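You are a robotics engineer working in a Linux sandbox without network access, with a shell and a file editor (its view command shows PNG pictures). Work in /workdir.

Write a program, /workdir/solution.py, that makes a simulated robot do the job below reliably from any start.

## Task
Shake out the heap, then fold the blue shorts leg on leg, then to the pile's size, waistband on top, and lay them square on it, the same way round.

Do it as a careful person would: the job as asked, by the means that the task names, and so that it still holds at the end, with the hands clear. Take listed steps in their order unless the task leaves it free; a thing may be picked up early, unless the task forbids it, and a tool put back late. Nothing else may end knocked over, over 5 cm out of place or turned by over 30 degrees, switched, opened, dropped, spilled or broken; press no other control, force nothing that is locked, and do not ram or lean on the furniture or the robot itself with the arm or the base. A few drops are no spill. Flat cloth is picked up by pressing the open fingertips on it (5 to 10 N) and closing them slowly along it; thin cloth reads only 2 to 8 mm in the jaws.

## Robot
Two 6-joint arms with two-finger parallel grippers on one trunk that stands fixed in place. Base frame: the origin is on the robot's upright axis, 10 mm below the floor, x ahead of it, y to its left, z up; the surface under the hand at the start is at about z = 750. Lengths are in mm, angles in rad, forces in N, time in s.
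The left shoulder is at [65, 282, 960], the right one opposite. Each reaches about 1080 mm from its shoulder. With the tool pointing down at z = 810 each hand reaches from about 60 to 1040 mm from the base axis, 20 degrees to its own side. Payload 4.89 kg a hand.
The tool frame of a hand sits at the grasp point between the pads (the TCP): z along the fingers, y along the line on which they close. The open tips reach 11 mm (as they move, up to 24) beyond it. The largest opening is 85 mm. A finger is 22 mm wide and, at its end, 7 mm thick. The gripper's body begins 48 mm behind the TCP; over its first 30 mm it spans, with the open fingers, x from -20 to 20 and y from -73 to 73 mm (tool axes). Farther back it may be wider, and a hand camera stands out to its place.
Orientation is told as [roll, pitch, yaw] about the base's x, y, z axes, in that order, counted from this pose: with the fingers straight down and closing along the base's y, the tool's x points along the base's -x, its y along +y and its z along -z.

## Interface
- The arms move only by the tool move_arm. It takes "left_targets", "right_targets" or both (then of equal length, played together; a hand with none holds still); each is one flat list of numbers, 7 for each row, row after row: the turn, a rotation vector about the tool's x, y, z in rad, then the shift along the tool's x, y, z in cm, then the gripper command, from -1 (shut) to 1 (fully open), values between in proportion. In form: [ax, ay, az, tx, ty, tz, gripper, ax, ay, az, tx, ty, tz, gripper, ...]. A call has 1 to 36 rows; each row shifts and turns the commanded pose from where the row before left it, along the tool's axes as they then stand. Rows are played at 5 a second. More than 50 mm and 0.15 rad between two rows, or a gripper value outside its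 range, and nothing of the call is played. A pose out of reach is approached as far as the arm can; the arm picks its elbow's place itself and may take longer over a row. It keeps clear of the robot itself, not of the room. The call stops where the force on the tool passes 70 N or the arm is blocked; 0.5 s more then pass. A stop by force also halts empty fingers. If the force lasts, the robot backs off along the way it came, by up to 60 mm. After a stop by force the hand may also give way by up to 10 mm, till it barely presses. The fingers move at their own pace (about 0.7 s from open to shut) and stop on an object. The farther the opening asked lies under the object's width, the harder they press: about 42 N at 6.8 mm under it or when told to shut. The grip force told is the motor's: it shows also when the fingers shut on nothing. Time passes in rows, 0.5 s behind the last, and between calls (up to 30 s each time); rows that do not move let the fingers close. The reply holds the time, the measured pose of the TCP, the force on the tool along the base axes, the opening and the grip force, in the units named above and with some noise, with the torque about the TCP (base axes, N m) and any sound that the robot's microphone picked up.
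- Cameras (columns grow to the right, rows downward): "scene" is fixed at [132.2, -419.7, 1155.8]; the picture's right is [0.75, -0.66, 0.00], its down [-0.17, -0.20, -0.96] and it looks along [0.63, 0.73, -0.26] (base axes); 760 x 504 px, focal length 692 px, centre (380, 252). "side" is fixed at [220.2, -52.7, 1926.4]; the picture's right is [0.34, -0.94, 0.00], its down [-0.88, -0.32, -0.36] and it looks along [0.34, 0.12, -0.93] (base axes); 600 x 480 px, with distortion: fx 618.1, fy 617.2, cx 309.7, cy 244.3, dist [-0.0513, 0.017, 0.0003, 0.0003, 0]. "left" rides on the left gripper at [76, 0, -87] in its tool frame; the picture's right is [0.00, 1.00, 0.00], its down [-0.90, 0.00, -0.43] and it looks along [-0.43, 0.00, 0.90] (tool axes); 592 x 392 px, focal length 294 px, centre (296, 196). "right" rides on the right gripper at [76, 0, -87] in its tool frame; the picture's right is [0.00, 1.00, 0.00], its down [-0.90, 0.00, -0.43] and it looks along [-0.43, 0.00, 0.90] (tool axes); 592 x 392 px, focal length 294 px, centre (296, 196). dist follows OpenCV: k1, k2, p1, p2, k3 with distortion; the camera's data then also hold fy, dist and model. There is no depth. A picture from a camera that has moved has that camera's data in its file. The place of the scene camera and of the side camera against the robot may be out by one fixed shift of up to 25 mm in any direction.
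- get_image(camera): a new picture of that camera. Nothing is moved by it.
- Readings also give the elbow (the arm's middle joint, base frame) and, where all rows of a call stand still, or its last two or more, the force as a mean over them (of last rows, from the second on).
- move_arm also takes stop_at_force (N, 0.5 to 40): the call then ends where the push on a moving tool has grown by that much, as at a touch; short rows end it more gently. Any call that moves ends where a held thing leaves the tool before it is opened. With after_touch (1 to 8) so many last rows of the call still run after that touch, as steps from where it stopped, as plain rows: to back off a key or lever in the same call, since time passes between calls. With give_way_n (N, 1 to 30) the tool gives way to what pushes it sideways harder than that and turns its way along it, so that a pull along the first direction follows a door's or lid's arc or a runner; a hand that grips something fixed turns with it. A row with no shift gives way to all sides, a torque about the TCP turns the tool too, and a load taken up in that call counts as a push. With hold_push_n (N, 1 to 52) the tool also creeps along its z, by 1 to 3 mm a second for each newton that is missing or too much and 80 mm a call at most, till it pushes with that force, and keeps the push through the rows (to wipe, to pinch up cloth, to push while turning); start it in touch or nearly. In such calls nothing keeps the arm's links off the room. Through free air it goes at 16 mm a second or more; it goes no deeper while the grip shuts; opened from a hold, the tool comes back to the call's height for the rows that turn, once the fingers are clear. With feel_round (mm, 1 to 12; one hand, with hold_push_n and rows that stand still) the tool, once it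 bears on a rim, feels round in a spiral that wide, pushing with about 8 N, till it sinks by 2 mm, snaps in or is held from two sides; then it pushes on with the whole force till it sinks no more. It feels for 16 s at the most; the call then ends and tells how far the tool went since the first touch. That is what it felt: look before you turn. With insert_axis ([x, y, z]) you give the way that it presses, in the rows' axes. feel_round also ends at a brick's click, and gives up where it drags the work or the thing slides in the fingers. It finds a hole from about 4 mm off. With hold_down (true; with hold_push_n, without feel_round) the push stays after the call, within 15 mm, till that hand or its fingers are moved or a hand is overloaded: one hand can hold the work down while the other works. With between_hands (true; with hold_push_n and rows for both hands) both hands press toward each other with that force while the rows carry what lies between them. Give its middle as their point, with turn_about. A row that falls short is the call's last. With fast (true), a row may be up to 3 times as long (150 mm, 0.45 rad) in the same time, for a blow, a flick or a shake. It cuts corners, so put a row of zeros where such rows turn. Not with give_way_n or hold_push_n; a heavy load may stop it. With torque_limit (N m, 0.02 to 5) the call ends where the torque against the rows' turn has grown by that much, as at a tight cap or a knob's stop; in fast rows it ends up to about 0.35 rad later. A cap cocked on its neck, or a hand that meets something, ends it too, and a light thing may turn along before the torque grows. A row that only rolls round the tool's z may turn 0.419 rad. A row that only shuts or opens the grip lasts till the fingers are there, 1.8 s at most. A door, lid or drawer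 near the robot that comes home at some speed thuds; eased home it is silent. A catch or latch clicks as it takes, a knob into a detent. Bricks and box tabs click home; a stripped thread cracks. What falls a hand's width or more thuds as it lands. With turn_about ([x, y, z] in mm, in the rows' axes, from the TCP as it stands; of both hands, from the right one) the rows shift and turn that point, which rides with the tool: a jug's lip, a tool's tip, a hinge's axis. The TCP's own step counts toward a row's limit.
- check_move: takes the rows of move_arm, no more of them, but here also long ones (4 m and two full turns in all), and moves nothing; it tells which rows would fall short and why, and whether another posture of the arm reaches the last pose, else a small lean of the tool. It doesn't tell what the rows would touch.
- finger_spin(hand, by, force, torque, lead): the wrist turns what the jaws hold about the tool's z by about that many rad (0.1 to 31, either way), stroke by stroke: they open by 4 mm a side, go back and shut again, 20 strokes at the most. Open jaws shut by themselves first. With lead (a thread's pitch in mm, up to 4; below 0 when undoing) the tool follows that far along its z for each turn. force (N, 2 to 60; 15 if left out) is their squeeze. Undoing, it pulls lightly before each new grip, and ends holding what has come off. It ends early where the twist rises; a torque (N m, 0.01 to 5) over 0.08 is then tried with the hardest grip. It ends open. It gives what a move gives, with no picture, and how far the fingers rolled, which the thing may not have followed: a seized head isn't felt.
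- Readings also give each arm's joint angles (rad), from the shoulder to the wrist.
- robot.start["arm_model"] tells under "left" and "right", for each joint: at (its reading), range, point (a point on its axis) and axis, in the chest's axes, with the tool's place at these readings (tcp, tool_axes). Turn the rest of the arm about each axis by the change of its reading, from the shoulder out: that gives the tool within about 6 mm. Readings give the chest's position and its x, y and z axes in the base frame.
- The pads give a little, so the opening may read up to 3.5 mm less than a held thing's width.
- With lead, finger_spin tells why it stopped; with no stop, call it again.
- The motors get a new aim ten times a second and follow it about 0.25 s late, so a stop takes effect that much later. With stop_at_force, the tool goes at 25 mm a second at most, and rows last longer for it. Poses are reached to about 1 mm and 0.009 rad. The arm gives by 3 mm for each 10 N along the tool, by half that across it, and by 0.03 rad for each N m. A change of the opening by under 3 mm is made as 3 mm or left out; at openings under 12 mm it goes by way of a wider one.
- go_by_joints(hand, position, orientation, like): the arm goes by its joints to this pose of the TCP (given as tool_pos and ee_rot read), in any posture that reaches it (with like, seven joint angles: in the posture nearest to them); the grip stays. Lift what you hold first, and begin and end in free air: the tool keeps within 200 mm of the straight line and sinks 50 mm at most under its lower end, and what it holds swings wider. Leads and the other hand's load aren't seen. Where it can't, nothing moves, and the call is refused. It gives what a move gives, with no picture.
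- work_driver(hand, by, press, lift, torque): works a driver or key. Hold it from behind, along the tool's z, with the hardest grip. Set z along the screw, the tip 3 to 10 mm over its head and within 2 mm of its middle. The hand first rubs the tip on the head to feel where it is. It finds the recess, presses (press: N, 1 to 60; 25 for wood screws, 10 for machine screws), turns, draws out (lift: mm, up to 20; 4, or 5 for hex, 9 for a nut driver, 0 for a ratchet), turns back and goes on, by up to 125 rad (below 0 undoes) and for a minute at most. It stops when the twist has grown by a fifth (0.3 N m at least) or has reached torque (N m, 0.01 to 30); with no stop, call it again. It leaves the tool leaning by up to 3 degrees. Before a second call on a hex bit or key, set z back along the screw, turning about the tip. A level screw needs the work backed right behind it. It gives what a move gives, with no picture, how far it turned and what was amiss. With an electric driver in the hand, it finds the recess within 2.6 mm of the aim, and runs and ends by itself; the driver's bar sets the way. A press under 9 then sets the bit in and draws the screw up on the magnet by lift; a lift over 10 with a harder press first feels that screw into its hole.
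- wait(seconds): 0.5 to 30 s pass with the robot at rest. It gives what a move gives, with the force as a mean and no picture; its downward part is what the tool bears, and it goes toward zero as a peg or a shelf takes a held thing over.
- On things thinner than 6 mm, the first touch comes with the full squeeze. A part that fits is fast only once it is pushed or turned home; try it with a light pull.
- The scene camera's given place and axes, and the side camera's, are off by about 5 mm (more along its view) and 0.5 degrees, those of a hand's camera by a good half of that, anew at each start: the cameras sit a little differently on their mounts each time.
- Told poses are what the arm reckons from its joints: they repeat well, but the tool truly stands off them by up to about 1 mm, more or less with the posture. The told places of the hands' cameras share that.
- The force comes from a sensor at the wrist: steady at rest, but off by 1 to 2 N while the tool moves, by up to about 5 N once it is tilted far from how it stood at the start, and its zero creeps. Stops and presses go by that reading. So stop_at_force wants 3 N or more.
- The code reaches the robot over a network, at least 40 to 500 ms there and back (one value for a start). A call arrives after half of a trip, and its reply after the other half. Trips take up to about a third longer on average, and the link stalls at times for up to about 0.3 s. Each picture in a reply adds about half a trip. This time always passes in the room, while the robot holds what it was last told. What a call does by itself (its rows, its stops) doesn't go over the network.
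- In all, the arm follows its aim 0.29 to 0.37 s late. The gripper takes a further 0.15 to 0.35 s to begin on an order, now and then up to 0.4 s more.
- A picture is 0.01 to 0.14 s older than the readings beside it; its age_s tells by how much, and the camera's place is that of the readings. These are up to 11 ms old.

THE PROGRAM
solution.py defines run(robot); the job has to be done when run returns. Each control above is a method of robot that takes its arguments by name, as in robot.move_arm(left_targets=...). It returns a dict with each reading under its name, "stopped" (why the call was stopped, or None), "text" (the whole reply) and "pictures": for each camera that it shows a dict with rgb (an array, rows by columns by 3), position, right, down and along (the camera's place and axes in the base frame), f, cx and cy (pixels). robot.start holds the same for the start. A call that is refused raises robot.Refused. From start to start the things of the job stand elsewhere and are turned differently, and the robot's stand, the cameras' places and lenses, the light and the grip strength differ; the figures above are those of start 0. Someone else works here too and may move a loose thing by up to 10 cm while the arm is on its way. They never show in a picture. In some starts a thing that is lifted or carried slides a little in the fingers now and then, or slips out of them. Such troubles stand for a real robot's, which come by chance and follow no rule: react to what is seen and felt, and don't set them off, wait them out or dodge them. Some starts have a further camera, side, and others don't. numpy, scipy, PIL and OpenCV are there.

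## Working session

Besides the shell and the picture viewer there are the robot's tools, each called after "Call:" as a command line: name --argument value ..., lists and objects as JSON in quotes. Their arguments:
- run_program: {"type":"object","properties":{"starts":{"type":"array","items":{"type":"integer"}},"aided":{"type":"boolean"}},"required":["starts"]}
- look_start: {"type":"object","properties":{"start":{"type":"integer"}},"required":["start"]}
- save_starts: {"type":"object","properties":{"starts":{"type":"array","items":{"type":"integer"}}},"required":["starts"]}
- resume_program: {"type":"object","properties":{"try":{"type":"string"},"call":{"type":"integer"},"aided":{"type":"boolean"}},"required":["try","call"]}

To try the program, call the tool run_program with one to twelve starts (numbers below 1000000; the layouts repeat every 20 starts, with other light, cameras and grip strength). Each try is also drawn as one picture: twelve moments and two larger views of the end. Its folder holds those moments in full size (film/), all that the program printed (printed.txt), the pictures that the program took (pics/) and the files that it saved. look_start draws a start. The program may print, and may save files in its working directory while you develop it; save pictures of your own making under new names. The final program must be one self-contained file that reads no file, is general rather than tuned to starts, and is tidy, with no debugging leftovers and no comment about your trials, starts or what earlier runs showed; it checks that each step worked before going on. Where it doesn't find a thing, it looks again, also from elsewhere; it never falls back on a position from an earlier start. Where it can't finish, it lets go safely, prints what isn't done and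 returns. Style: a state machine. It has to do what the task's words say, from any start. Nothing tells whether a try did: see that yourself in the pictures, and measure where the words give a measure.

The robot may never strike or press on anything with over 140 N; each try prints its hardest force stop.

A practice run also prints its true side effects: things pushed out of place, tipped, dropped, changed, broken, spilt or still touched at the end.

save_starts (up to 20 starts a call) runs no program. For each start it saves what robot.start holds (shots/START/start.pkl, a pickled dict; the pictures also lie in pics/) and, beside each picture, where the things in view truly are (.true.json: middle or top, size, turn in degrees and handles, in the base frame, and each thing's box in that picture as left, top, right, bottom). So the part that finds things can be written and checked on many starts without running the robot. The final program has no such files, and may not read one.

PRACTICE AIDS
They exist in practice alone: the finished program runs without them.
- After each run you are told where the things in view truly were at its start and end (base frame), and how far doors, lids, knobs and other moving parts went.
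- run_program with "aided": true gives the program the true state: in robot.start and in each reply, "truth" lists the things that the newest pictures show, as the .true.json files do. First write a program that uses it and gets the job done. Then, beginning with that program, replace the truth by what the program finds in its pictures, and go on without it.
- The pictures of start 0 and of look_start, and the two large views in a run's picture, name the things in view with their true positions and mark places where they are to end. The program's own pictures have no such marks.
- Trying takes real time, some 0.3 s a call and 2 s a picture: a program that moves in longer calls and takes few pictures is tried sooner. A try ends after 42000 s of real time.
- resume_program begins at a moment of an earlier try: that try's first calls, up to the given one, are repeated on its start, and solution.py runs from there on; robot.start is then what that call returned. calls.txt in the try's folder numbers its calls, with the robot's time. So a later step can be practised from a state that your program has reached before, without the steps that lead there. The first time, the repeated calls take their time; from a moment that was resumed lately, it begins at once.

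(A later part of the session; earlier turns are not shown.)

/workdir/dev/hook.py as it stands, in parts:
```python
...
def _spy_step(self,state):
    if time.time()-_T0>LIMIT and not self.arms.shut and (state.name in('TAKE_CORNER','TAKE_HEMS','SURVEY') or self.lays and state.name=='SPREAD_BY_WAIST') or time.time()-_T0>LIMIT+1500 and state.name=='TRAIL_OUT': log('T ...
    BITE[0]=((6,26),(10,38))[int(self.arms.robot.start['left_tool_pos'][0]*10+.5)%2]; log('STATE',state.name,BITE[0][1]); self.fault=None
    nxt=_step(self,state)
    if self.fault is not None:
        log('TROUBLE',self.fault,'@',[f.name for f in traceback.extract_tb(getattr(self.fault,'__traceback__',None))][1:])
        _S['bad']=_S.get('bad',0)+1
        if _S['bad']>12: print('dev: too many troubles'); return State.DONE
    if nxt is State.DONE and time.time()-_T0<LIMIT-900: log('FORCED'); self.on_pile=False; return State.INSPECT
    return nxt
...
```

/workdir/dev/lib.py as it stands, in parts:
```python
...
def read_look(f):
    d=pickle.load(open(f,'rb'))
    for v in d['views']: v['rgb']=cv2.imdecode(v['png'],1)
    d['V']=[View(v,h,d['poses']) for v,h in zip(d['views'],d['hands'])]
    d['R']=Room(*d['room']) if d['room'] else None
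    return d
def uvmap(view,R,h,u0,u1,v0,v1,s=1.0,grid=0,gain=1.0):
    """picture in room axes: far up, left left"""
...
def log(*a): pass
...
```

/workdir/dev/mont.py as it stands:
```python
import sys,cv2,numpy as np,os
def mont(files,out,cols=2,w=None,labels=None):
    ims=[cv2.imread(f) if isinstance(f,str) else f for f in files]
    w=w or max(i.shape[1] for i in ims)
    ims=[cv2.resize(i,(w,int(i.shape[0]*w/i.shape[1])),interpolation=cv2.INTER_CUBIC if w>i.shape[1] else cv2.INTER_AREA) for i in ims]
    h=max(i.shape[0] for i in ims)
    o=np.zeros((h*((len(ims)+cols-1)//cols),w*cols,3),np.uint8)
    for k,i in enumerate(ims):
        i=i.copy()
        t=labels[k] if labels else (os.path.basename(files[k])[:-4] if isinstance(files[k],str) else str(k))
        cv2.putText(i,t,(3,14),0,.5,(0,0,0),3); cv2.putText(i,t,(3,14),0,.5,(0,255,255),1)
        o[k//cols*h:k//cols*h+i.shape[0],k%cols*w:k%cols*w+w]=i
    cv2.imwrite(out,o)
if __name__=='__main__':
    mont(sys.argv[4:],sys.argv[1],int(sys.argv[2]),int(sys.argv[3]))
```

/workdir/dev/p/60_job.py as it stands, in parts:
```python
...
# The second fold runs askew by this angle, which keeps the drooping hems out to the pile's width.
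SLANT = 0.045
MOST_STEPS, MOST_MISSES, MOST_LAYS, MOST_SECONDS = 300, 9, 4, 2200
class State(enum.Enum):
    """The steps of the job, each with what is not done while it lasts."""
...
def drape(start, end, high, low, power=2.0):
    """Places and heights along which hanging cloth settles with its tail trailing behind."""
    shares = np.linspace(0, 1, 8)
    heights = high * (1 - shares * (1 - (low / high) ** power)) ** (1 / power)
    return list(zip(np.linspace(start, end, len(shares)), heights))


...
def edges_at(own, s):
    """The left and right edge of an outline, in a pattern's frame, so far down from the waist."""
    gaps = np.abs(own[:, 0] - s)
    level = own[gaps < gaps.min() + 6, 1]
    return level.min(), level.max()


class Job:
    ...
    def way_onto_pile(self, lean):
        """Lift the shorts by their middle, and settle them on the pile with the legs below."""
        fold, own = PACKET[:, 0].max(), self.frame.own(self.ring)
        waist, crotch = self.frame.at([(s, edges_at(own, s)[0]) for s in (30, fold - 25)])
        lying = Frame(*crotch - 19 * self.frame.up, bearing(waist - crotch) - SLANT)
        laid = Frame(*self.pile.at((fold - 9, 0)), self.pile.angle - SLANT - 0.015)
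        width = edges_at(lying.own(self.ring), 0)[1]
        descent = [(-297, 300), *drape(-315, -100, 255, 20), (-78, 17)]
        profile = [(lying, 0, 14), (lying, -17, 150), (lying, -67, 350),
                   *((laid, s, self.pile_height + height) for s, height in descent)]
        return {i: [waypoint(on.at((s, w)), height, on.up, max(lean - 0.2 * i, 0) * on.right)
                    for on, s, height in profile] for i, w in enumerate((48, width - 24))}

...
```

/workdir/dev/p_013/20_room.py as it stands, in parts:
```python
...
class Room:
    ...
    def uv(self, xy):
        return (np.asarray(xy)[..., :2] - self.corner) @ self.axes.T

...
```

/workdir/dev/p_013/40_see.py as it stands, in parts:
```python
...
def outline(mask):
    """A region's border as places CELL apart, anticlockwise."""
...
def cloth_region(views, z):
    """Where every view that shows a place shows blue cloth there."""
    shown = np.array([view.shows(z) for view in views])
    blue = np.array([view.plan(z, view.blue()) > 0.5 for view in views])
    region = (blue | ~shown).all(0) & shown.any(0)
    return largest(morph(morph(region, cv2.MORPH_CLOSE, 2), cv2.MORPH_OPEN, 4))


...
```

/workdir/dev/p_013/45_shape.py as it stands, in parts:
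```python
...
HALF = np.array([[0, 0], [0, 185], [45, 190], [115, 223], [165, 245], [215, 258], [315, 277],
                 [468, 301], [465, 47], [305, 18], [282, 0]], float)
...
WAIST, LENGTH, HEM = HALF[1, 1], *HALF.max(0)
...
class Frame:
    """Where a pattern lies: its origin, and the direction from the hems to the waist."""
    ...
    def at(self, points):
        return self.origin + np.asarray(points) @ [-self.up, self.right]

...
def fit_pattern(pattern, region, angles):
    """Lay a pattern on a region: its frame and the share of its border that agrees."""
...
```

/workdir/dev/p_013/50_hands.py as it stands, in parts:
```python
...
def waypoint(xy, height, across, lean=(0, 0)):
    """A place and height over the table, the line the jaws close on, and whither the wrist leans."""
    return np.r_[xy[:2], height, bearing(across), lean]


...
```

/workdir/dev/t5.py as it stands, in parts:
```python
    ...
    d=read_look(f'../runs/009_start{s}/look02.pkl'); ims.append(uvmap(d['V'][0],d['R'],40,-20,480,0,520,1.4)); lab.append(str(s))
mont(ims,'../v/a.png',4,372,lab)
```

```bash
cd /workdir/dev; cat t22.py; grep -n "def way_onto_pile" -A16 p_013/60_job.py; cat seq.py; cat fake.py; cat t13.py; cat lib.py; ls ../runs | tail -30
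```

```text
from lib import *
import fake,types
old={}
for f in sorted(glob.glob('/workdir/dev/p_013/*.py')): exec(open(f).read(),old)
for st,n in ((111,18),(83,11),(86,12),(93,12),(92,12)):
    d=read_look('../runs/013_start%d/look%02d.pkl'%(st,n)); R=d['R']; m=cloth_region(d['V'],R.z+6); F,_=fit_pattern(HALF,m,[R.yaw]); P=Frame(500,400,.1)
    J=types.SimpleNamespace(frame=F,ring=outline(m),pile=P,pile_height=41)
    for fn in (old['Job'].way_onto_pile,Job.way_onto_pile):
        w=fn(J,.2); print(st,*[F.own(w[i][0][:2]).round() for i in (0,1)],*[P.own(w[i][k][:2]).round() for k in (4,-1) for i in (0,1)])
390:    def way_onto_pile(self, lean):
391-        """Lift the shorts by their middle, and settle them on the pile with the legs below."""
392-        frame, pile, top = self.frame, self.pile, self.pile_height
393-        fold = PACKET[:, 0].max()
394-        left, right = edges_at(frame.own(self.ring), fold - 25)[0], edges_at(frame.own(self.ring), fold)[1]
395-        descent = [(-30, 300), *drape(-48, fold - 100, 255, 20), (fold - 78, 17)]
396-        profile = [(frame, fold, 0, 14), (frame, 250, 0, 150), (frame, 200, 0, 350),
397-                   *((pile, s, SLANT * (fold - s) - left, top + height) for s, height in descent)]
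398-        return {i: [waypoint(on.at((s + SLANT * (w - HEM / 2), w + shift)), height, on.up,
399-                             max(lean - 0.2 * i, 0) * on.right) for on, s, shift, height in profile]
400-                for i, w in enumerate((left + 48, right - 24))}
401-
402-    def fold_onto_pile(self):
403-        """Double the halved shorts to the pile's size and lay them on it, waistband on top."""
404-        arms = self.arms
405-        self.bare_pile = self.view_over_pile()
406-        self.pile = find_pile(self.bare_pile, self.room, self.room.z + self.pile_height)
"""seq.py logs: one short line per try"""
import sys,re
for f in sys.argv[1:]:
    out=[f.split('start')[1].split('/')[0]+':']; look=0
    for l in open(f):
        w=l.split()
        if not w: continue
        if w[0]=='LOOK': look=w[1]
        elif w[0]=='STATE' and w[1] not in('INSPECT','SURVEY','RECOVER','TRAIL_OUT','SPREAD_BY_HEMS','PAT_DOWN','CHECK'): out.append(''.join(x[0] for x in w[1].lower().split('_'))+'@%s'%look)
        elif w[0]=='SPAN': out[-1]+='(%d)'%float(w[1])
        elif w[0]=='FIT' and out[-1][:2] in('sb','tb'): out.append('[%s %s]'%(w[1][1:],w[3]))
        elif w[0]=='TROUBLE': out.append('!'+' '.join(w[1:]).split(' @')[0][-22:]+'!')
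        elif w[0]=='PACKET': out.append('\n   P@%s '%look+' '.join(w[1:]))
        elif w[0]=='CREASE' and (out[-1][:2]=='s@' or 'P@' in out[-1]): out.append('c'+w[1])
        elif w[0] in('FORCED','TIMEUP','Traceback'): out.append(w[0])
    print(*out)
"""kinematic stand-in for the robot: replays stored survey pictures, to catch code errors"""
import sys,glob,pickle,os,json,numpy as np
sys.path.insert(0,'/workdir/dev')
from vis import load
from scipy.spatial.transform import Rotation as Rt
R0=np.diag([-1.,1,-1])
class Fake:
    class Refused(Exception): pass
    def __init__(s,st,pics=None):
        s.start=pickle.load(open(f'/workdir/shots/{st%20}/start.pkl','rb')); s.st=st; s.t=0; s.pics=pics
        s.start['truth']=json.load(open(f'/workdir/shots/{st%20}/pics/000_side.true.json'))['things']
        s.p={h:np.array(s.start[h+'_tool_pos']) for h in('left','right')}; s.R={h:R0.copy() for h in s.p}; s.o={h:85 for h in s.p}
    def move_arm(s,**k):
        r=dict(stopped=None,text=''); n=0
        for h in s.p:
            rows=np.array(k.get(h+'_targets',[])).reshape(-1,7); n=max(n,len(rows)); assert len(rows)<=36
            m=3 if k.get('fast') else 1
            assert not(k.get('fast') and 'hold_push_n' in k)
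            for w in rows:
                assert np.linalg.norm(w[:3])<=.15*m and np.linalg.norm(w[3:6])<=5*m and abs(w[6])<=1,w
                s.p[h]=s.p[h]+s.R[h]@w[3:6]*10; s.R[h]=s.R[h]@Rt.from_rotvec(w[:3]).as_matrix(); s.o[h]=max(4,(w[6]+1)*42.5)
                if 'stop_at_force' in k and (s.p[h][2]<756 or len(rows)<9): r['stopped']='the force on the tool changed'; break
            b=np.array([60,420 if h=='left' else -420]); a=np.arctan2(*(s.p[h][:2]-b)[::-1])
            r.update({h+'_tool_pos':s.p[h].tolist(),h+'_ee_rot':Rt.from_matrix(s.R[h]@R0).as_euler('xyz').tolist(),h+'_contact_force':[0,0,0],h+'_mean force':[0,0,0],h+'_opening':s.o[h],h+'_finger_force':0,h+'_joint angles':[-a if h=='left' else a]})
        s.t+=n*.2+.8; r['time']=s.t
        return r
    def get_image(s,camera):
        if s.pics: return dict(pictures={camera:s.pics(s,camera)})
        f=sorted(glob.glob(f'/workdir/runs/003_start{s.st}/pics/*{camera}.png')); return dict(pictures={camera:load(f[min(1,len(f)-1)])})
if __name__=='__main__':
    os.makedirs('/tmp/fk',exist_ok=True); os.chdir('/tmp/fk'); os.system('rm -f /tmp/fk/*')
    looks=[a for a in sys.argv[1:] if a.endswith('pkl')]
    def pics(s,camera):
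        import cv2
        if camera=='scene': return None
        if s.t!=getattr(s,'seen',None): s.k=getattr(s,'k',-1)+1; s.seen=s.t
        d=pickle.load(open('/workdir/'+looks[min(max(getattr(s,'k',0),0),len(looks)-1)],'rb')); v=d['views'][camera=='right']; v['rgb']=cv2.imdecode(v['png'],1); return v
    for st in [a for a in sys.argv[1:] if a.isdigit()]:
        G={}; exec(compile(open('/workdir/solution.py').read(),'/workdir/solution.py','exec'),G); f=Fake(int(st),pics if looks else None); G['run'](f); print(st,'t',round(f.t))
"""kinematic feasibility of every state in all layouts, with made-up outlines"""
from lib import *
import fake,traceback
L=pickle.load(open('/workdir/dev/layouts.pkl','rb'))
which=sys.argv[1].split(','); ks=[int(a) for a in sys.argv[2:]] or range(20)
import lib
def job(k):
    r,p=L[k]; f=fake.Fake(0); f.pics=lambda s,c:None; J=Job(f); R=J.room=J.arms.room=Room(*r); J.pile=Frame(*p); J.pile_height=42; A=J.arms
    A.play(glide([A.pose,LOOKOUT],40),(85,85)); A.views=lambda h:[None]
    lib.cloth_region=lambda v,z:J.mock; lib.find_pile=lambda *a:J.pile; lib.creasing=lambda *a:.5
    return J,A,R
def show(J,poly): J.mock=J.region=filled(poly); J.ring=outline(J.region)
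def tr(fn):
    try: fn(); return 'ok'
    except Trouble as e: return '/'.join(f.name for f in traceback.extract_tb(e.__traceback__)[-3:])
for k in ks:
    out=[]
    if 'touch' in which:
        J,A,R=job(k); out.append(tr(lambda:(A.touch(1,R.xy(130,880),22),A.touch(0,J.pile.at((150,215)),75),A.look(LOOKOUT))))
    if 'trail' in which:
      for i in (0,1):
        for tail in (0,60,300):
            J,A,R=job(k)
            def go():
                hands,keys=A.plan([w for c in R.axes for w in J.trail_ways(i,waypoint(R.xy(400,650),10,c),230)]); A.pinch(hands,keys[0],60); J.by_corner=tail>0
                J.trail_out()
                if not tail: return A.look(LOOKOUT)
                a,b=(R.xy(*p) for p in TRAILS[i][1:]); d=unit(b-a); show(J,np.array([a+tail*d,b+80*left_of(d),b-80*left_of(d)]))
                try: J.take_tail()
                except Trouble as e:
                    if 'far corners' not in str(e): raise
                if tail==60: J.spread_by_hems(); A.look(LOOKOUT)
                else: A.gather(); A.let_go([i],60,rise=0); J.trail_out(); A.put_down()
            out.append(tr(go))
    if 'waist' in which:
        for u,a in ((150,np.pi),(560,0)):
            J,A,R=job(k); F=Frame(*R.xy(u,720),R.yaw+a); J.grips=[waypoint(F.at((12,s*165)),10,F.up) for s in(-1,1)]; A.stretch=lambda m:335
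            out.append(tr(J.spread_by_waist)); lane=R.uv(A.pose).mean(0)[1]
        for u,dv in ((510,15),(540,-15),(570,15)):
            J,A,R=job(k); J.frame=Frame(*R.xy(u,lane+dv),R.yaw); show(J,J.frame.at(WHOLE)); out.append(tr(lambda:(J.fold_legs(),A.look(LOOKOUT))))
        out.append(int(lane))
    if 'hems' in which:
        J,A,R=job(k); J.frame=Frame(*R.xy(550,740),R.yaw); show(J,J.frame.at(WHOLE*(1,.9))); J.grips=corner_grips(*J.corners(LENGTH,-HEM,-1)); A.stretch=lambda m:580; out.append(tr(lambda:(J.take_hems(),J.spread_by_hems())))
    if 'smooth' in which:
        for v in (765,560):
            J,A,R=job(k); J.frame=Frame(*R.xy(545,v),R.yaw); show(J,J.frame.at(HALF)); out.append(tr(J.smooth))
    if 'pile' in which:
        J,A,R=job(k); show(J,Frame(*R.xy(545,560),R.yaw).at(HALF)); pass
        out.append(tr(lambda:(J.fold_onto_pile(),J.pat_down(),J.view_over_pile())))
    if 'flaps' in which:
        for side in (-1,1):
            J,A,R=job(k); J.frame=Frame(*R.xy(550,740),R.yaw); J.flaps=lambda:[side]; out.append(tr(J.turn_back_flaps))
    print(k,*out,flush=True)
import glob,json,sys,pickle,time
sys.path.insert(0,'/workdir/dev')
from vis import load
from mont import mont
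for f in sorted(glob.glob('/workdir/dev/p/*.py')): exec(compile(open(f).read(),f,'exec'))
np.set_printoptions(precision=2,suppress=True,linewidth=170)
def pose_from_cam(c):
    A=np.array([[0,1,0],[-.9028,0,-.43],[-.43,0,.9028]])
    R=np.array([c['right'],c['down'],c['along']]).T@A
    p=c['position']-R@np.array([76.4,0,-86.6]); T=Rotation.from_matrix(R@TOOL_DOWN); yaw=wrap(2*np.arctan2(*T.as_quat()[2:]))
    return np.r_[p,yaw,(Rotation.from_rotvec(-yaw*UP)*T).as_rotvec()[:2]]
def up(im): return np.ascontiguousarray(np.clip(im,0,255).astype(np.uint8)[::-1,::-1,::-1])
def px(xy): c=cell_of(xy); return (int(round(GRID.shape[1]-1-c[1])),int(round(GRID.shape[0]-1-c[0])))
def read_look(f):
    d=pickle.load(open(f,'rb'))
    for v in d['views']: v['rgb']=cv2.imdecode(v['png'],1)
    d['V']=[View(v,h,d['poses']) for v,h in zip(d['views'],d['hands'])]
    d['R']=Room(*d['room']) if d['room'] else None
    return d
def uvmap(view,R,h,u0,u1,v0,v1,s=1.0,grid=0,gain=1.0):
    """picture in room axes: far up, left left"""
    U,V=np.meshgrid(np.arange(u1,u0,-s),np.arange(v0,v1,s),indexing='ij')
    P=np.dstack([R.xy(U,V),np.full(U.shape,R.z+h)])
    im=cv2.remap(view.rgb,view.project(P).astype(np.float32),None,cv2.INTER_CUBIC)
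    im=np.ascontiguousarray(np.clip(im*gain,0,255).astype(np.uint8)[...,::-1])
    if grid:
        for u in range(int(np.ceil(u0/grid))*grid,int(u1),grid):
            for v in range(int(np.ceil(v0/grid))*grid,int(v1),grid):
                cv2.drawMarker(im,(int((v-v0)/s),int((u1-u)/s)),(0,255,255),0,5)
            cv2.putText(im,str(u),(0,int((u1-u)/s)),0,.35,(0,0,0))
        for v in range(int(np.ceil(v0/grid))*grid,int(v1),grid): cv2.putText(im,str(v),(int((v-v0)/s),10),0,.35,(0,0,0))
    return im
def why(R,pose):
    n=len(RADII); names=[]
    for h in 'LR': names+=[h+' strain '+s for s in('far','near','radius','sing','yaw')]+[f'{h} room {i}' for i in range(n)]+[f'{h} table {i}' for i in range(n-4)]+[f'{h} self {i}' for i in range(7)]
    names+=[f'mutual {i}' for i in range(n)]
    c=crowding(R,pose); return [(names[i],int(c[i])) for i in np.argsort(-c)[:3] if c[i]>1]
def log(*a): pass
VARIANT=[1]
BITE=[(8,30)]
011_start70
011_start71
011_start75
011_start77
011_start79
011_start81
012_start72
012_start73
012_start74
012_start76
012_start78
012_start80
012_start82
012_start84
012_start87
012_start91
012_start95
012_start97
013_start101
013_start111
013_start115
013_start83
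013_start85
013_start86
013_start88
013_start89
013_start90
013_start92
013_start93
013_start99
```

```bash
cd /workdir/dev; cat > t23.py <<'E'
from lib import *
import types
old={}
for f in sorted(glob.glob('/workdir/dev/p_013/*.py')): exec(open(f).read(),old)
ims=[]
import re
for st in (83,85,86,88,90,92,93,99,111,115):
    L=open('../runs/013_start%d/log.txt'%st).read()
    k=L.index('STATE FOLD_ONTO_PILE'); n=int(re.findall(r'LOOK (\d+)',L[k:])[1]); pk=re.search(r'PACKET.*',L).group(0)
    d=read_look('../runs/013_start%d/look%02d.pkl'%(st,n)); R=d['R']; m=cloth_region(d['V'],R.z+6); F,_=fit_pattern(HALF,m,[R.yaw])
    own=F.own(outline(m))
    print(st,n,'left',np.array([edges_at(own,s)[0] for s in (30,100,170,242,330,440)]).round(),'right',np.array([edges_at(own,s)[1] for s in (30,100,170,267,330,440)]).round(),pk)
    im=uvmap(d['V'][0],R,6,20,620,470,930,1.2)
    def q(p): u,v=R.uv(p); return int((v-470)/1.2),int((620-u)/1.2)
    cv2.polylines(im,[np.array([q(p) for p in F.at(HALF)])],True,(0,255,255),1); cv2.putText(im,str(st),(5,20),0,.6,(0,0,255),2)
    ims.append(im)
cv2.imwrite('../v/a.png',np.vstack([np.hstack(ims[:5]),np.hstack(ims[5:])]))
E
python3 t23.py
```

```text
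83 11 left [ 3.  0.  2.  5. 18. 32.] right [185. 213. 245. 264. 289. 291.] PACKET [-10.   6.  12.  -7.] turn 0.03 share 0.88 moved 0.00
85 21 left [ 6. -2.  3. -1. 17. 35.] right [187. 218. 244. 265. 288. 299.] PACKET [  2.  -2.  11. -11.] turn 0.00 share 0.84 moved 0.01
86 12 left [12.  4. -1. -2. 15. 37.] right [186. 220. 244. 268. 290. 297.] PACKET [  7. -11.   9.   8.] turn -0.09 share 0.90 moved 0.00
88 19 left [12.  6. 10.  3. 18. 42.] right [177. 211. 242. 266. 280. 298.] PACKET [ 12.  -1.   9. -23.] turn -0.07 share 0.77 moved 0.00
90 12 left [11.  3.  0. -3. 16. 30.] right [188. 218. 245. 264. 285. 301.] PACKET [ 2. -4.  7. -6.] turn -0.04 share 0.89 moved 0.00
92 12 left [ 3.  1.  6.  2. 17. 34.] right [176. 214. 244. 270. 290. 289.] PACKET [ 9. -0. -2. -9.] turn 0.00 share 0.88 moved 0.00
93 12 left [15.  9.  5.  1. 18. 29.] right [182. 217. 244. 264. 282. 301.] PACKET [10. -5. -9.  3.] turn -0.07 share 0.90 moved 0.00
99 18 left [ 8.  4.  3.  1. 15. 40.] right [188. 212. 241. 265. 294. 306.] PACKET [ 4.  1.  1. -6.] turn 0.02 share 0.93 moved 0.00
111 18 left [  9.   1.  -6. -11.  -7.   5.] right [194. 218. 245. 267. 288. 296.] PACKET [ 4. -8.  1. 11.] turn -0.02 share 0.88 moved 0.00
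115 11 left [13.  4.  3.  6.  4. 11.] right [191. 210. 236. 259. 280. 305.] PACKET [ -3.  -0.  11. -10.] turn -0.05 share 0.90 moved 0.00
```

View /workdir/v/a.png

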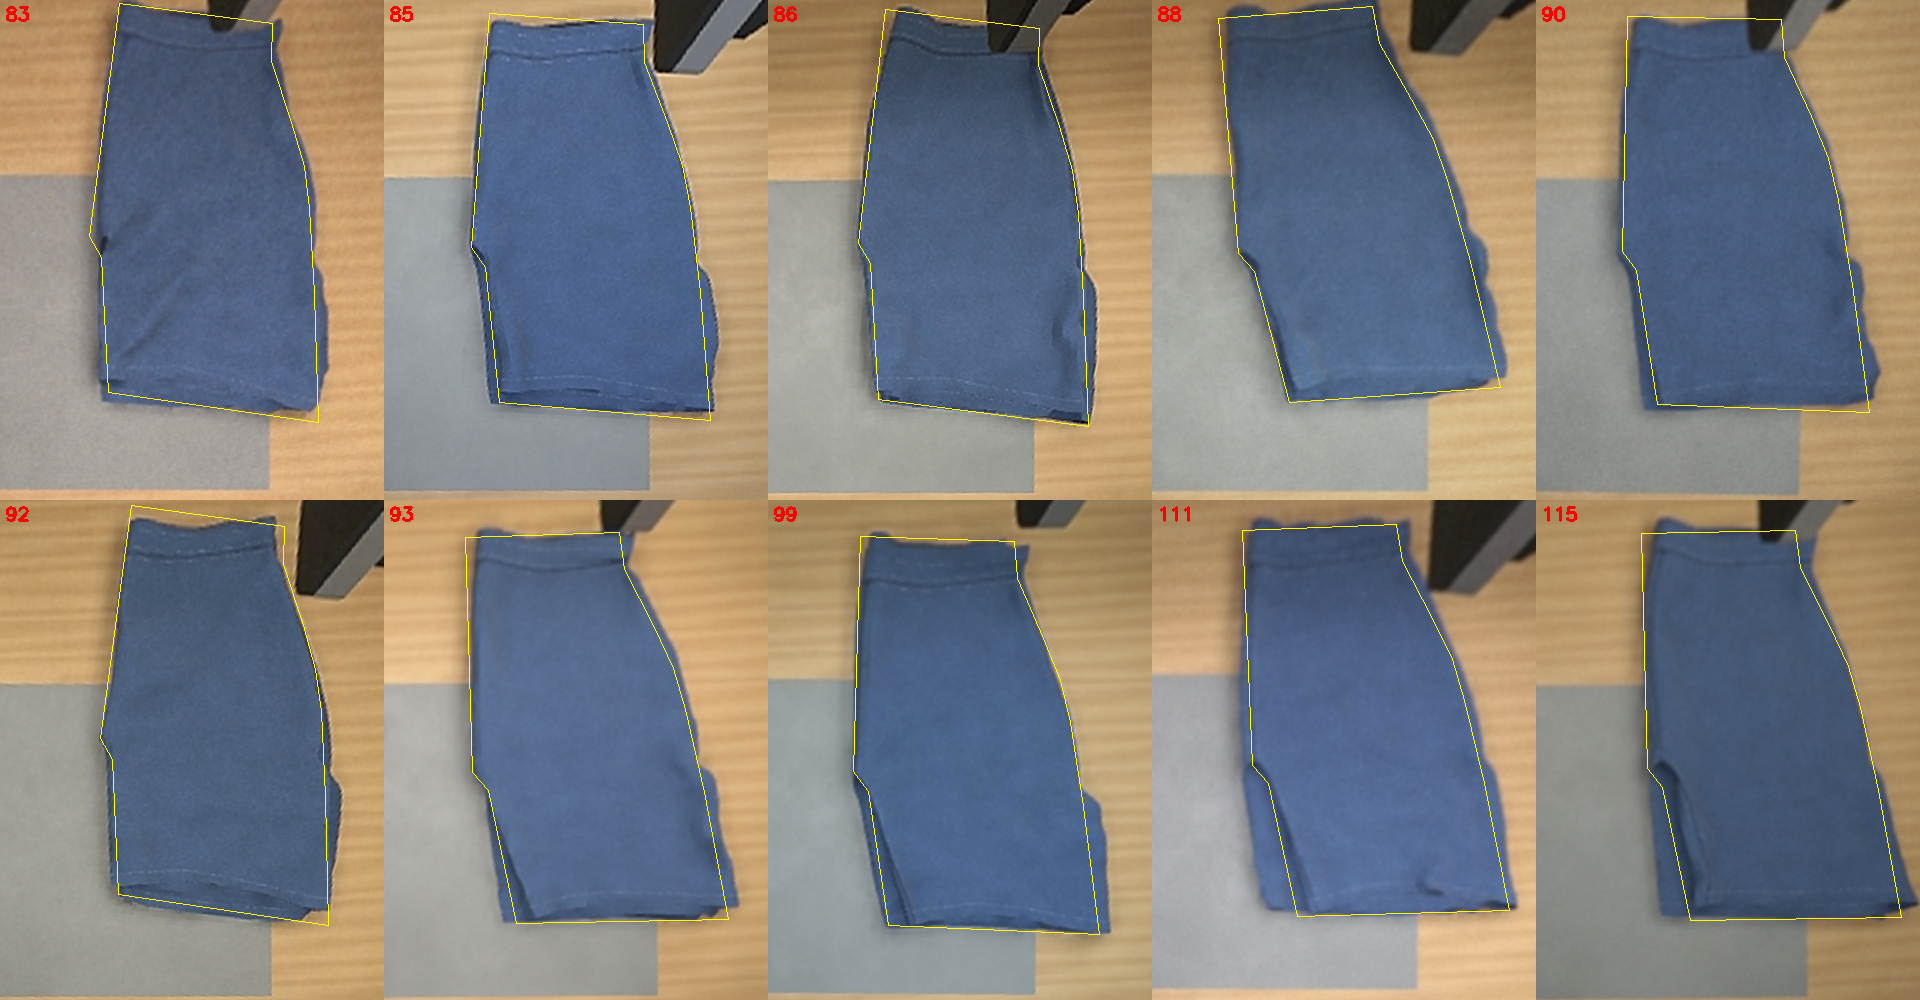

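```bash
cd /workdir/dev; grep -n "^SLANT" p_013/60_job.py; python3 - <<'E'
s=open('p/60_job.py').read()
a=s.index('        waist, crotch = self.frame.at([(s, edges_at(own, s)[0])'); b=s.index('    def fold_onto_pile')
s=s[:a]+'''        waist, left = (edges_at(own, s)[0] for s in (30, fold - 25))
        width, skew = edges_at(own, fold)[1] - left, np.clip((waist - left) / (fold - 55), 0, 0.07) - 0.015
        lying = Frame(*self.frame.at((fold, left + HEM / 2)), self.frame.angle - SLANT - 0.6 * skew)
        laid = Frame(*self.pile.at((fold, HEM / 2)), self.pile.angle - SLANT + 0.3 * skew)
        descent = [(-297, 300), *drape(-315, -100, 255, 20), (-78, 17)]
        profile = [(lying, 0, 14), (lying, -17, 150), (lying, -67, 350),
                   *((laid, s, self.pile_height + height) for s, height in descent)]
        return {i: [waypoint(on.at((s, w - HEM / 2)), height, on.up, max(lean - 0.2 * i, 0) * on.right)
                    for on, s, height in profile] for i, w in enumerate((48, width - 24))}

'''+s[b:]
import re
old=re.search(r'^SLANT = (.*)',open('p_013/60_job.py').read(),re.M).group(1)
s=s.replace('SLANT = 0.045','SLANT = '+old)
open('p/60_job.py','w').write(s)
h=open('hook.py').read()
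h=h.replace("self.on_pile=False; return State.INSPECT","self.on_pile=False; self.tail_side=self.pile.up+self.pile.right/3; return State.INSPECT")
open('hook.py','w').write(h)
E
python3 t22.py; sh mk.sh; OMP_NUM_THREADS=1 timeout 500 python3 t13.py pile
```

```text
16:SLANT = 0.06
111 [260.  37.] [273. 243.] [-55.  67.] [-42. 273.] [182.  53.] [195. 259.]
111 [257.  38.] [277. 243.] [-52.  62.] [-43. 268.] [185.  51.] [194. 258.]
83 [261.  53.] [272. 240.] [-54.  67.] [-43. 254.] [183.  53.] [194. 239.]
83 [262.  53.] [271. 240.] [-54.  69.] [-42. 255.] [183.  53.] [195. 240.]
86 [261.  46.] [273. 244.] [-54.  67.] [-42. 265.] [183.  53.] [195. 251.]
86 [258.  46.] [276. 243.] [-52.  62.] [-44. 260.] [185.  52.] [193. 249.]
93 [261.  49.] [272. 240.] [-54.  67.] [-43. 258.] [183.  53.] [194. 243.]
93 [258.  50.] [275. 240.] [-52.  62.] [-44. 253.] [184.  52.] [193. 242.]
92 [261.  50.] [273. 246.] [-54.  67.] [-42. 263.] [183.  53.] [195. 248.]
92 [262.  50.] [272. 246.] [-54.  68.] [-41. 264.] [183.  53.] [195. 249.]
0 ok
1 ok
2 ok
3 ok
4 ok
5 ok
6 ok
7 ok
8 ok
9 ok
10 ok
11 ok
12 ok
13 ok
14 ok
15 ok
16 ok
17 ok
18 ok
19 ok
```

```bash
cd /workdir; ls runs/013_start86/*.pkl | tr '\n' ' '; python3 dev/seq.py runs/013_start*/log.txt; OMP_NUM_THREADS=1 timeout 400 python3 dev/t13.py trail 0 5 11
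```

```text
runs/013_start86/look01.pkl runs/013_start86/look02.pkl runs/013_start86/look03.pkl runs/013_start86/look04.pkl runs/013_start86/look05.pkl runs/013_start86/look06.pkl runs/013_start86/look07.pkl runs/013_start86/look08.pkl runs/013_start86/look09.pkl runs/013_start86/look10.pkl runs/013_start86/look11.pkl runs/013_start86/look12.pkl runs/013_start86/look13.pkl runs/013_start86/look14.pkl runs/013_start86/look15.pkl runs/013_start86/look16.pkl runs/013_start86/look17.pkl runs/013_start86/look18.pkl runs/013_start86/look19.pkl runs/013_start86/look20.pkl runs/013_start86/look21.pkl 101: tc@2 tc@3 tt@3(366) !o not hold far corners! tt@4(429) !o not hold far corners! tt@5(432) !o not hold far corners! tt@6(445) !o not hold far corners! tt@7(470) tc@9 tt@9(462) TIMEUP
111: tc@2 tc@3 tt@3(540) tc@5 tt@5(567) tc@7 tt@7(567) tc@9 tt@9(580) sbw@11(328) [.69 g-3,73] sbw@12(329) [.91 g-5,21] fl@13 s@14 s@15 c0.61 fop@16 
   P@19 [ 4. -8. 1. 11.] turn -0.02 share 0.88 moved 0.00 c0.52
115: tc@2 tc@3 tt@3(535) sbw@5(325) [.79 g-19,38] fl@6 s@7 s@8 c0.65 fop@9 
   P@12 [ -3. -0. 11. -10.] turn -0.05 share 0.90 moved 0.00 c0.59 FORCED tc@13 tc@14 tt@14(577) sbw@16(329) [.69 g-5,126] sbw@17(330) [.65 g-8,67] TIMEUP
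83: tc@2 tc@3 tt@3(467) sbw@5(337) [.84 g-19,43] fl@6 s@7 s@8 c0.97 fop@9 
   P@12 [-10. 6. 12. -7.] turn 0.03 share 0.88 moved 0.00 c0.77 FORCED tc@13 tc@14 tt@14 !orts is not to be seen! tc@18 tt@18(382) !o not hold far corners! tt@19(379) !o not hold far corners! tt@20(389) !o not hold far corners! tt@21(420) !o not hold far corners! TIMEUP
85: tc@2 sbw@3 !e no room for the move! sbw@4 !e no room for the move! sbw@5 !e no room for the move! tc@6 tt@6(489) sbw@8(323) [.31 g-98,192] sbw@9 !e no room for the move! sbw@10 !e no room for the move! sbw@11 !e no room for the move! tc@12 tt@12(440) !o not hold far corners! tt@13(475) sbw@15(341) [.84 g-6,38] fl@16 s@17 s@18 c0.67 fop@19 
   P@22 [ 2. -2. 11. -11.] turn 0.00 share 0.84 moved 0.01 c0.76
86: tc@2 tc@3 tt@3(519) sbw@5(319) [.72 g-13,88] sbw@6(326) [.83 g-14,44] fl@7 s@8 s@9 c0.80 fop@10 
   P@13 [ 7. -11. 9. 8.] turn -0.09 share 0.90 moved 0.00 c0.67 FORCED tc@14 tc@15 tt@15 !orts is not to be seen! tc@19 tt@19 !orts is not to be seen! TIMEUP
88: tc@2 tc@3 tt@3 !orts is not to be seen! tc@7 tt@7(514) sbw@9(299) [.47 g-9,97] sbw@10(314) [.72 g-6,59] th@11(580) sbw@12(328) [.62 g-8,54] sbw@13(318) [.88 g-6,22] fl@14 s@15 s@16 c0.59 fop@17 
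   P@20 [ 12. -1. 9. -23.] turn -0.07 share 0.77 moved 0.00 c0.63 !ey are not of its size! TIMEUP
89: tc@2 tc@3 tt@3(440) !o not hold far corners! tt@4(422) !o not hold far corners! tt@5(425) !o not hold far corners! tt@6(425) !o not hold far corners! tt@7(438) !o not hold far corners! tt@8(432) !o not hold far corners! tt@9(442) !o not hold far corners! tt@10(446) !o not hold far corners! tt@11(435) !o not hold far corners! TIMEUP
90: tc@2 tc@3 tt@3(484) sbw@5(328) [.80 g-15,61] sbw@6(334) [.78 g-11,44] fl@7 s@8 s@9 c0.60 fop@10 
   P@13 [ 2. -4. 7. -6.] turn -0.04 share 0.89 moved 0.00 c0.64 FORCED tc@14 tc@15 !ped out of the fingers! tc@16 tc@17 tt@17 !orts is not to be seen! TIMEUP
92: tc@2 tc@3 tt@3(527) sbw@5(337) [.65 g-15,72] sbw@6(315) [.79 g-9,39] fl@7 s@8 s@9 c0.76 fop@10 
   P@13 [ 9. -0. -2. -9.] turn 0.00 share 0.88 moved 0.00 c0.63 FORCED tc@14 tc@15 tt@15 !rts are not to be seen! tt@18 !rts are not to be seen! tt@21 !rts are not to be seen! TIMEUP
93: tc@2 tc@3 tt@3(504) sbw@5(328) [.71 g-10,68] sbw@6(314) [.73 g-14,54] fl@7 s@8 s@9 c0.54 fop@10 
   P@13 [10. -5. -9. 3.] turn -0.07 share 0.90 moved 0.00 c0.51 FORCED tc@14 tc@15 tt@15(438) !o not hold far corners! tt@16(441) !o not hold far corners! tt@17(440) !o not hold far corners! tt@18(435) !o not hold far corners! TIMEUP
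99: tc@2 tc@3 tt@3(514) sbw@5(289) [.54 g-43,96] tbf@6 [.52 g-20,82] tbf@7 [.54 g-22,82] sbw@8(277) [.42 g-10,101] tc@9 tt@9(538) sbw@11(330) [.64 g-3,98] sbw@12(331) [.92 g-6,36] fl@13 s@14 s@15 c0.66 fop@16 
   P@19 [ 4. 1. 1. -6.] turn 0.02 share 0.93 moved 0.00 c0.58
0 ok ok ok ok ok ok
5 ok ok ok ok ok ok
11 ok ok ok ok ok ok
```

```bash
cd /workdir; OMP_NUM_THREADS=1 timeout 550 python3 dev/fake.py 86 $(ls runs/013_start86/look{01,02,03,04,05,06,07,08,09,10,11,12,13,14,15}.pkl) 2>&1 | tail -5; python3 dev/seq.py /dev/null 2>/dev/null; grep -E "STATE|TROUBLE|Trace|Error" /tmp/fk/log.txt | head -70 | tr '\n' ';' | cut -c1-2500
```

```text
dev: too many troubles
86 t 739
STATE SURVEY 38;STATE INSPECT 38;STATE TAKE_CORNER 38;STATE TRAIL_OUT 38;STATE INSPECT 38;STATE TAKE_CORNER 38;STATE TRAIL_OUT 38;STATE TAKE_TAIL 38;STATE SPREAD_BY_HEMS 38;STATE INSPECT 38;STATE SPREAD_BY_WAIST 38;STATE INSPECT 38;STATE SPREAD_BY_WAIST 38;STATE INSPECT 38;STATE FOLD_LEGS 38;STATE INSPECT 38;STATE SMOOTH 38;STATE INSPECT 38;STATE SMOOTH 38;STATE INSPECT 38;STATE FOLD_ONTO_PILE 38;STATE PAT_DOWN 38;STATE CHECK 38;TROUBLE they are not of its size @ [];STATE INSPECT 38;STATE TAKE_CORNER 38;STATE TRAIL_OUT 38;STATE TAKE_TAIL 38;TROUBLE the tail of the shorts is not to be seen @ ['take_tail'];STATE RECOVER 38;STATE TRAIL_OUT 38;STATE INSPECT 38;STATE TAKE_CORNER 38;STATE TRAIL_OUT 38;STATE TAKE_TAIL 38;TROUBLE the tail of the shorts is not to be seen @ ['take_tail'];STATE RECOVER 38;STATE TRAIL_OUT 38;STATE INSPECT 38;STATE TAKE_CORNER 38;STATE TRAIL_OUT 38;STATE TAKE_TAIL 38;TROUBLE the tail of the shorts is not to be seen @ ['take_tail'];STATE RECOVER 38;STATE TRAIL_OUT 38;STATE INSPECT 38;STATE TAKE_CORNER 38;STATE TRAIL_OUT 38;STATE TAKE_TAIL 38;TROUBLE the tail of the shorts is not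 to be seen @ ['take_tail'];STATE RECOVER 38;STATE TRAIL_OUT 38;STATE INSPECT 38;STATE TAKE_CORNER 38;STATE TRAIL_OUT 38;STATE TAKE_TAIL 38;TROUBLE the tail of the shorts is not to be seen @ ['take_tail'];STATE RECOVER 38;STATE TRAIL_OUT 38;STATE INSPECT 38;STATE TAKE_CORNER 38;STATE TRAIL_OUT 38;STATE TAKE_TAIL 38;TROUBLE the tail of the shorts is not to be seen @ ['take_tail'];STATE RECOVER 38;STATE TRAIL_OUT 38;STATE INSPECT 38;STATE TAKE_CORNER 38;STATE TRAIL_OUT 38;STATE TAKE_TAIL 38;
```

```bash
cd /workdir; cp -r dev/p dev/p_014
```

```text
(no output)
```

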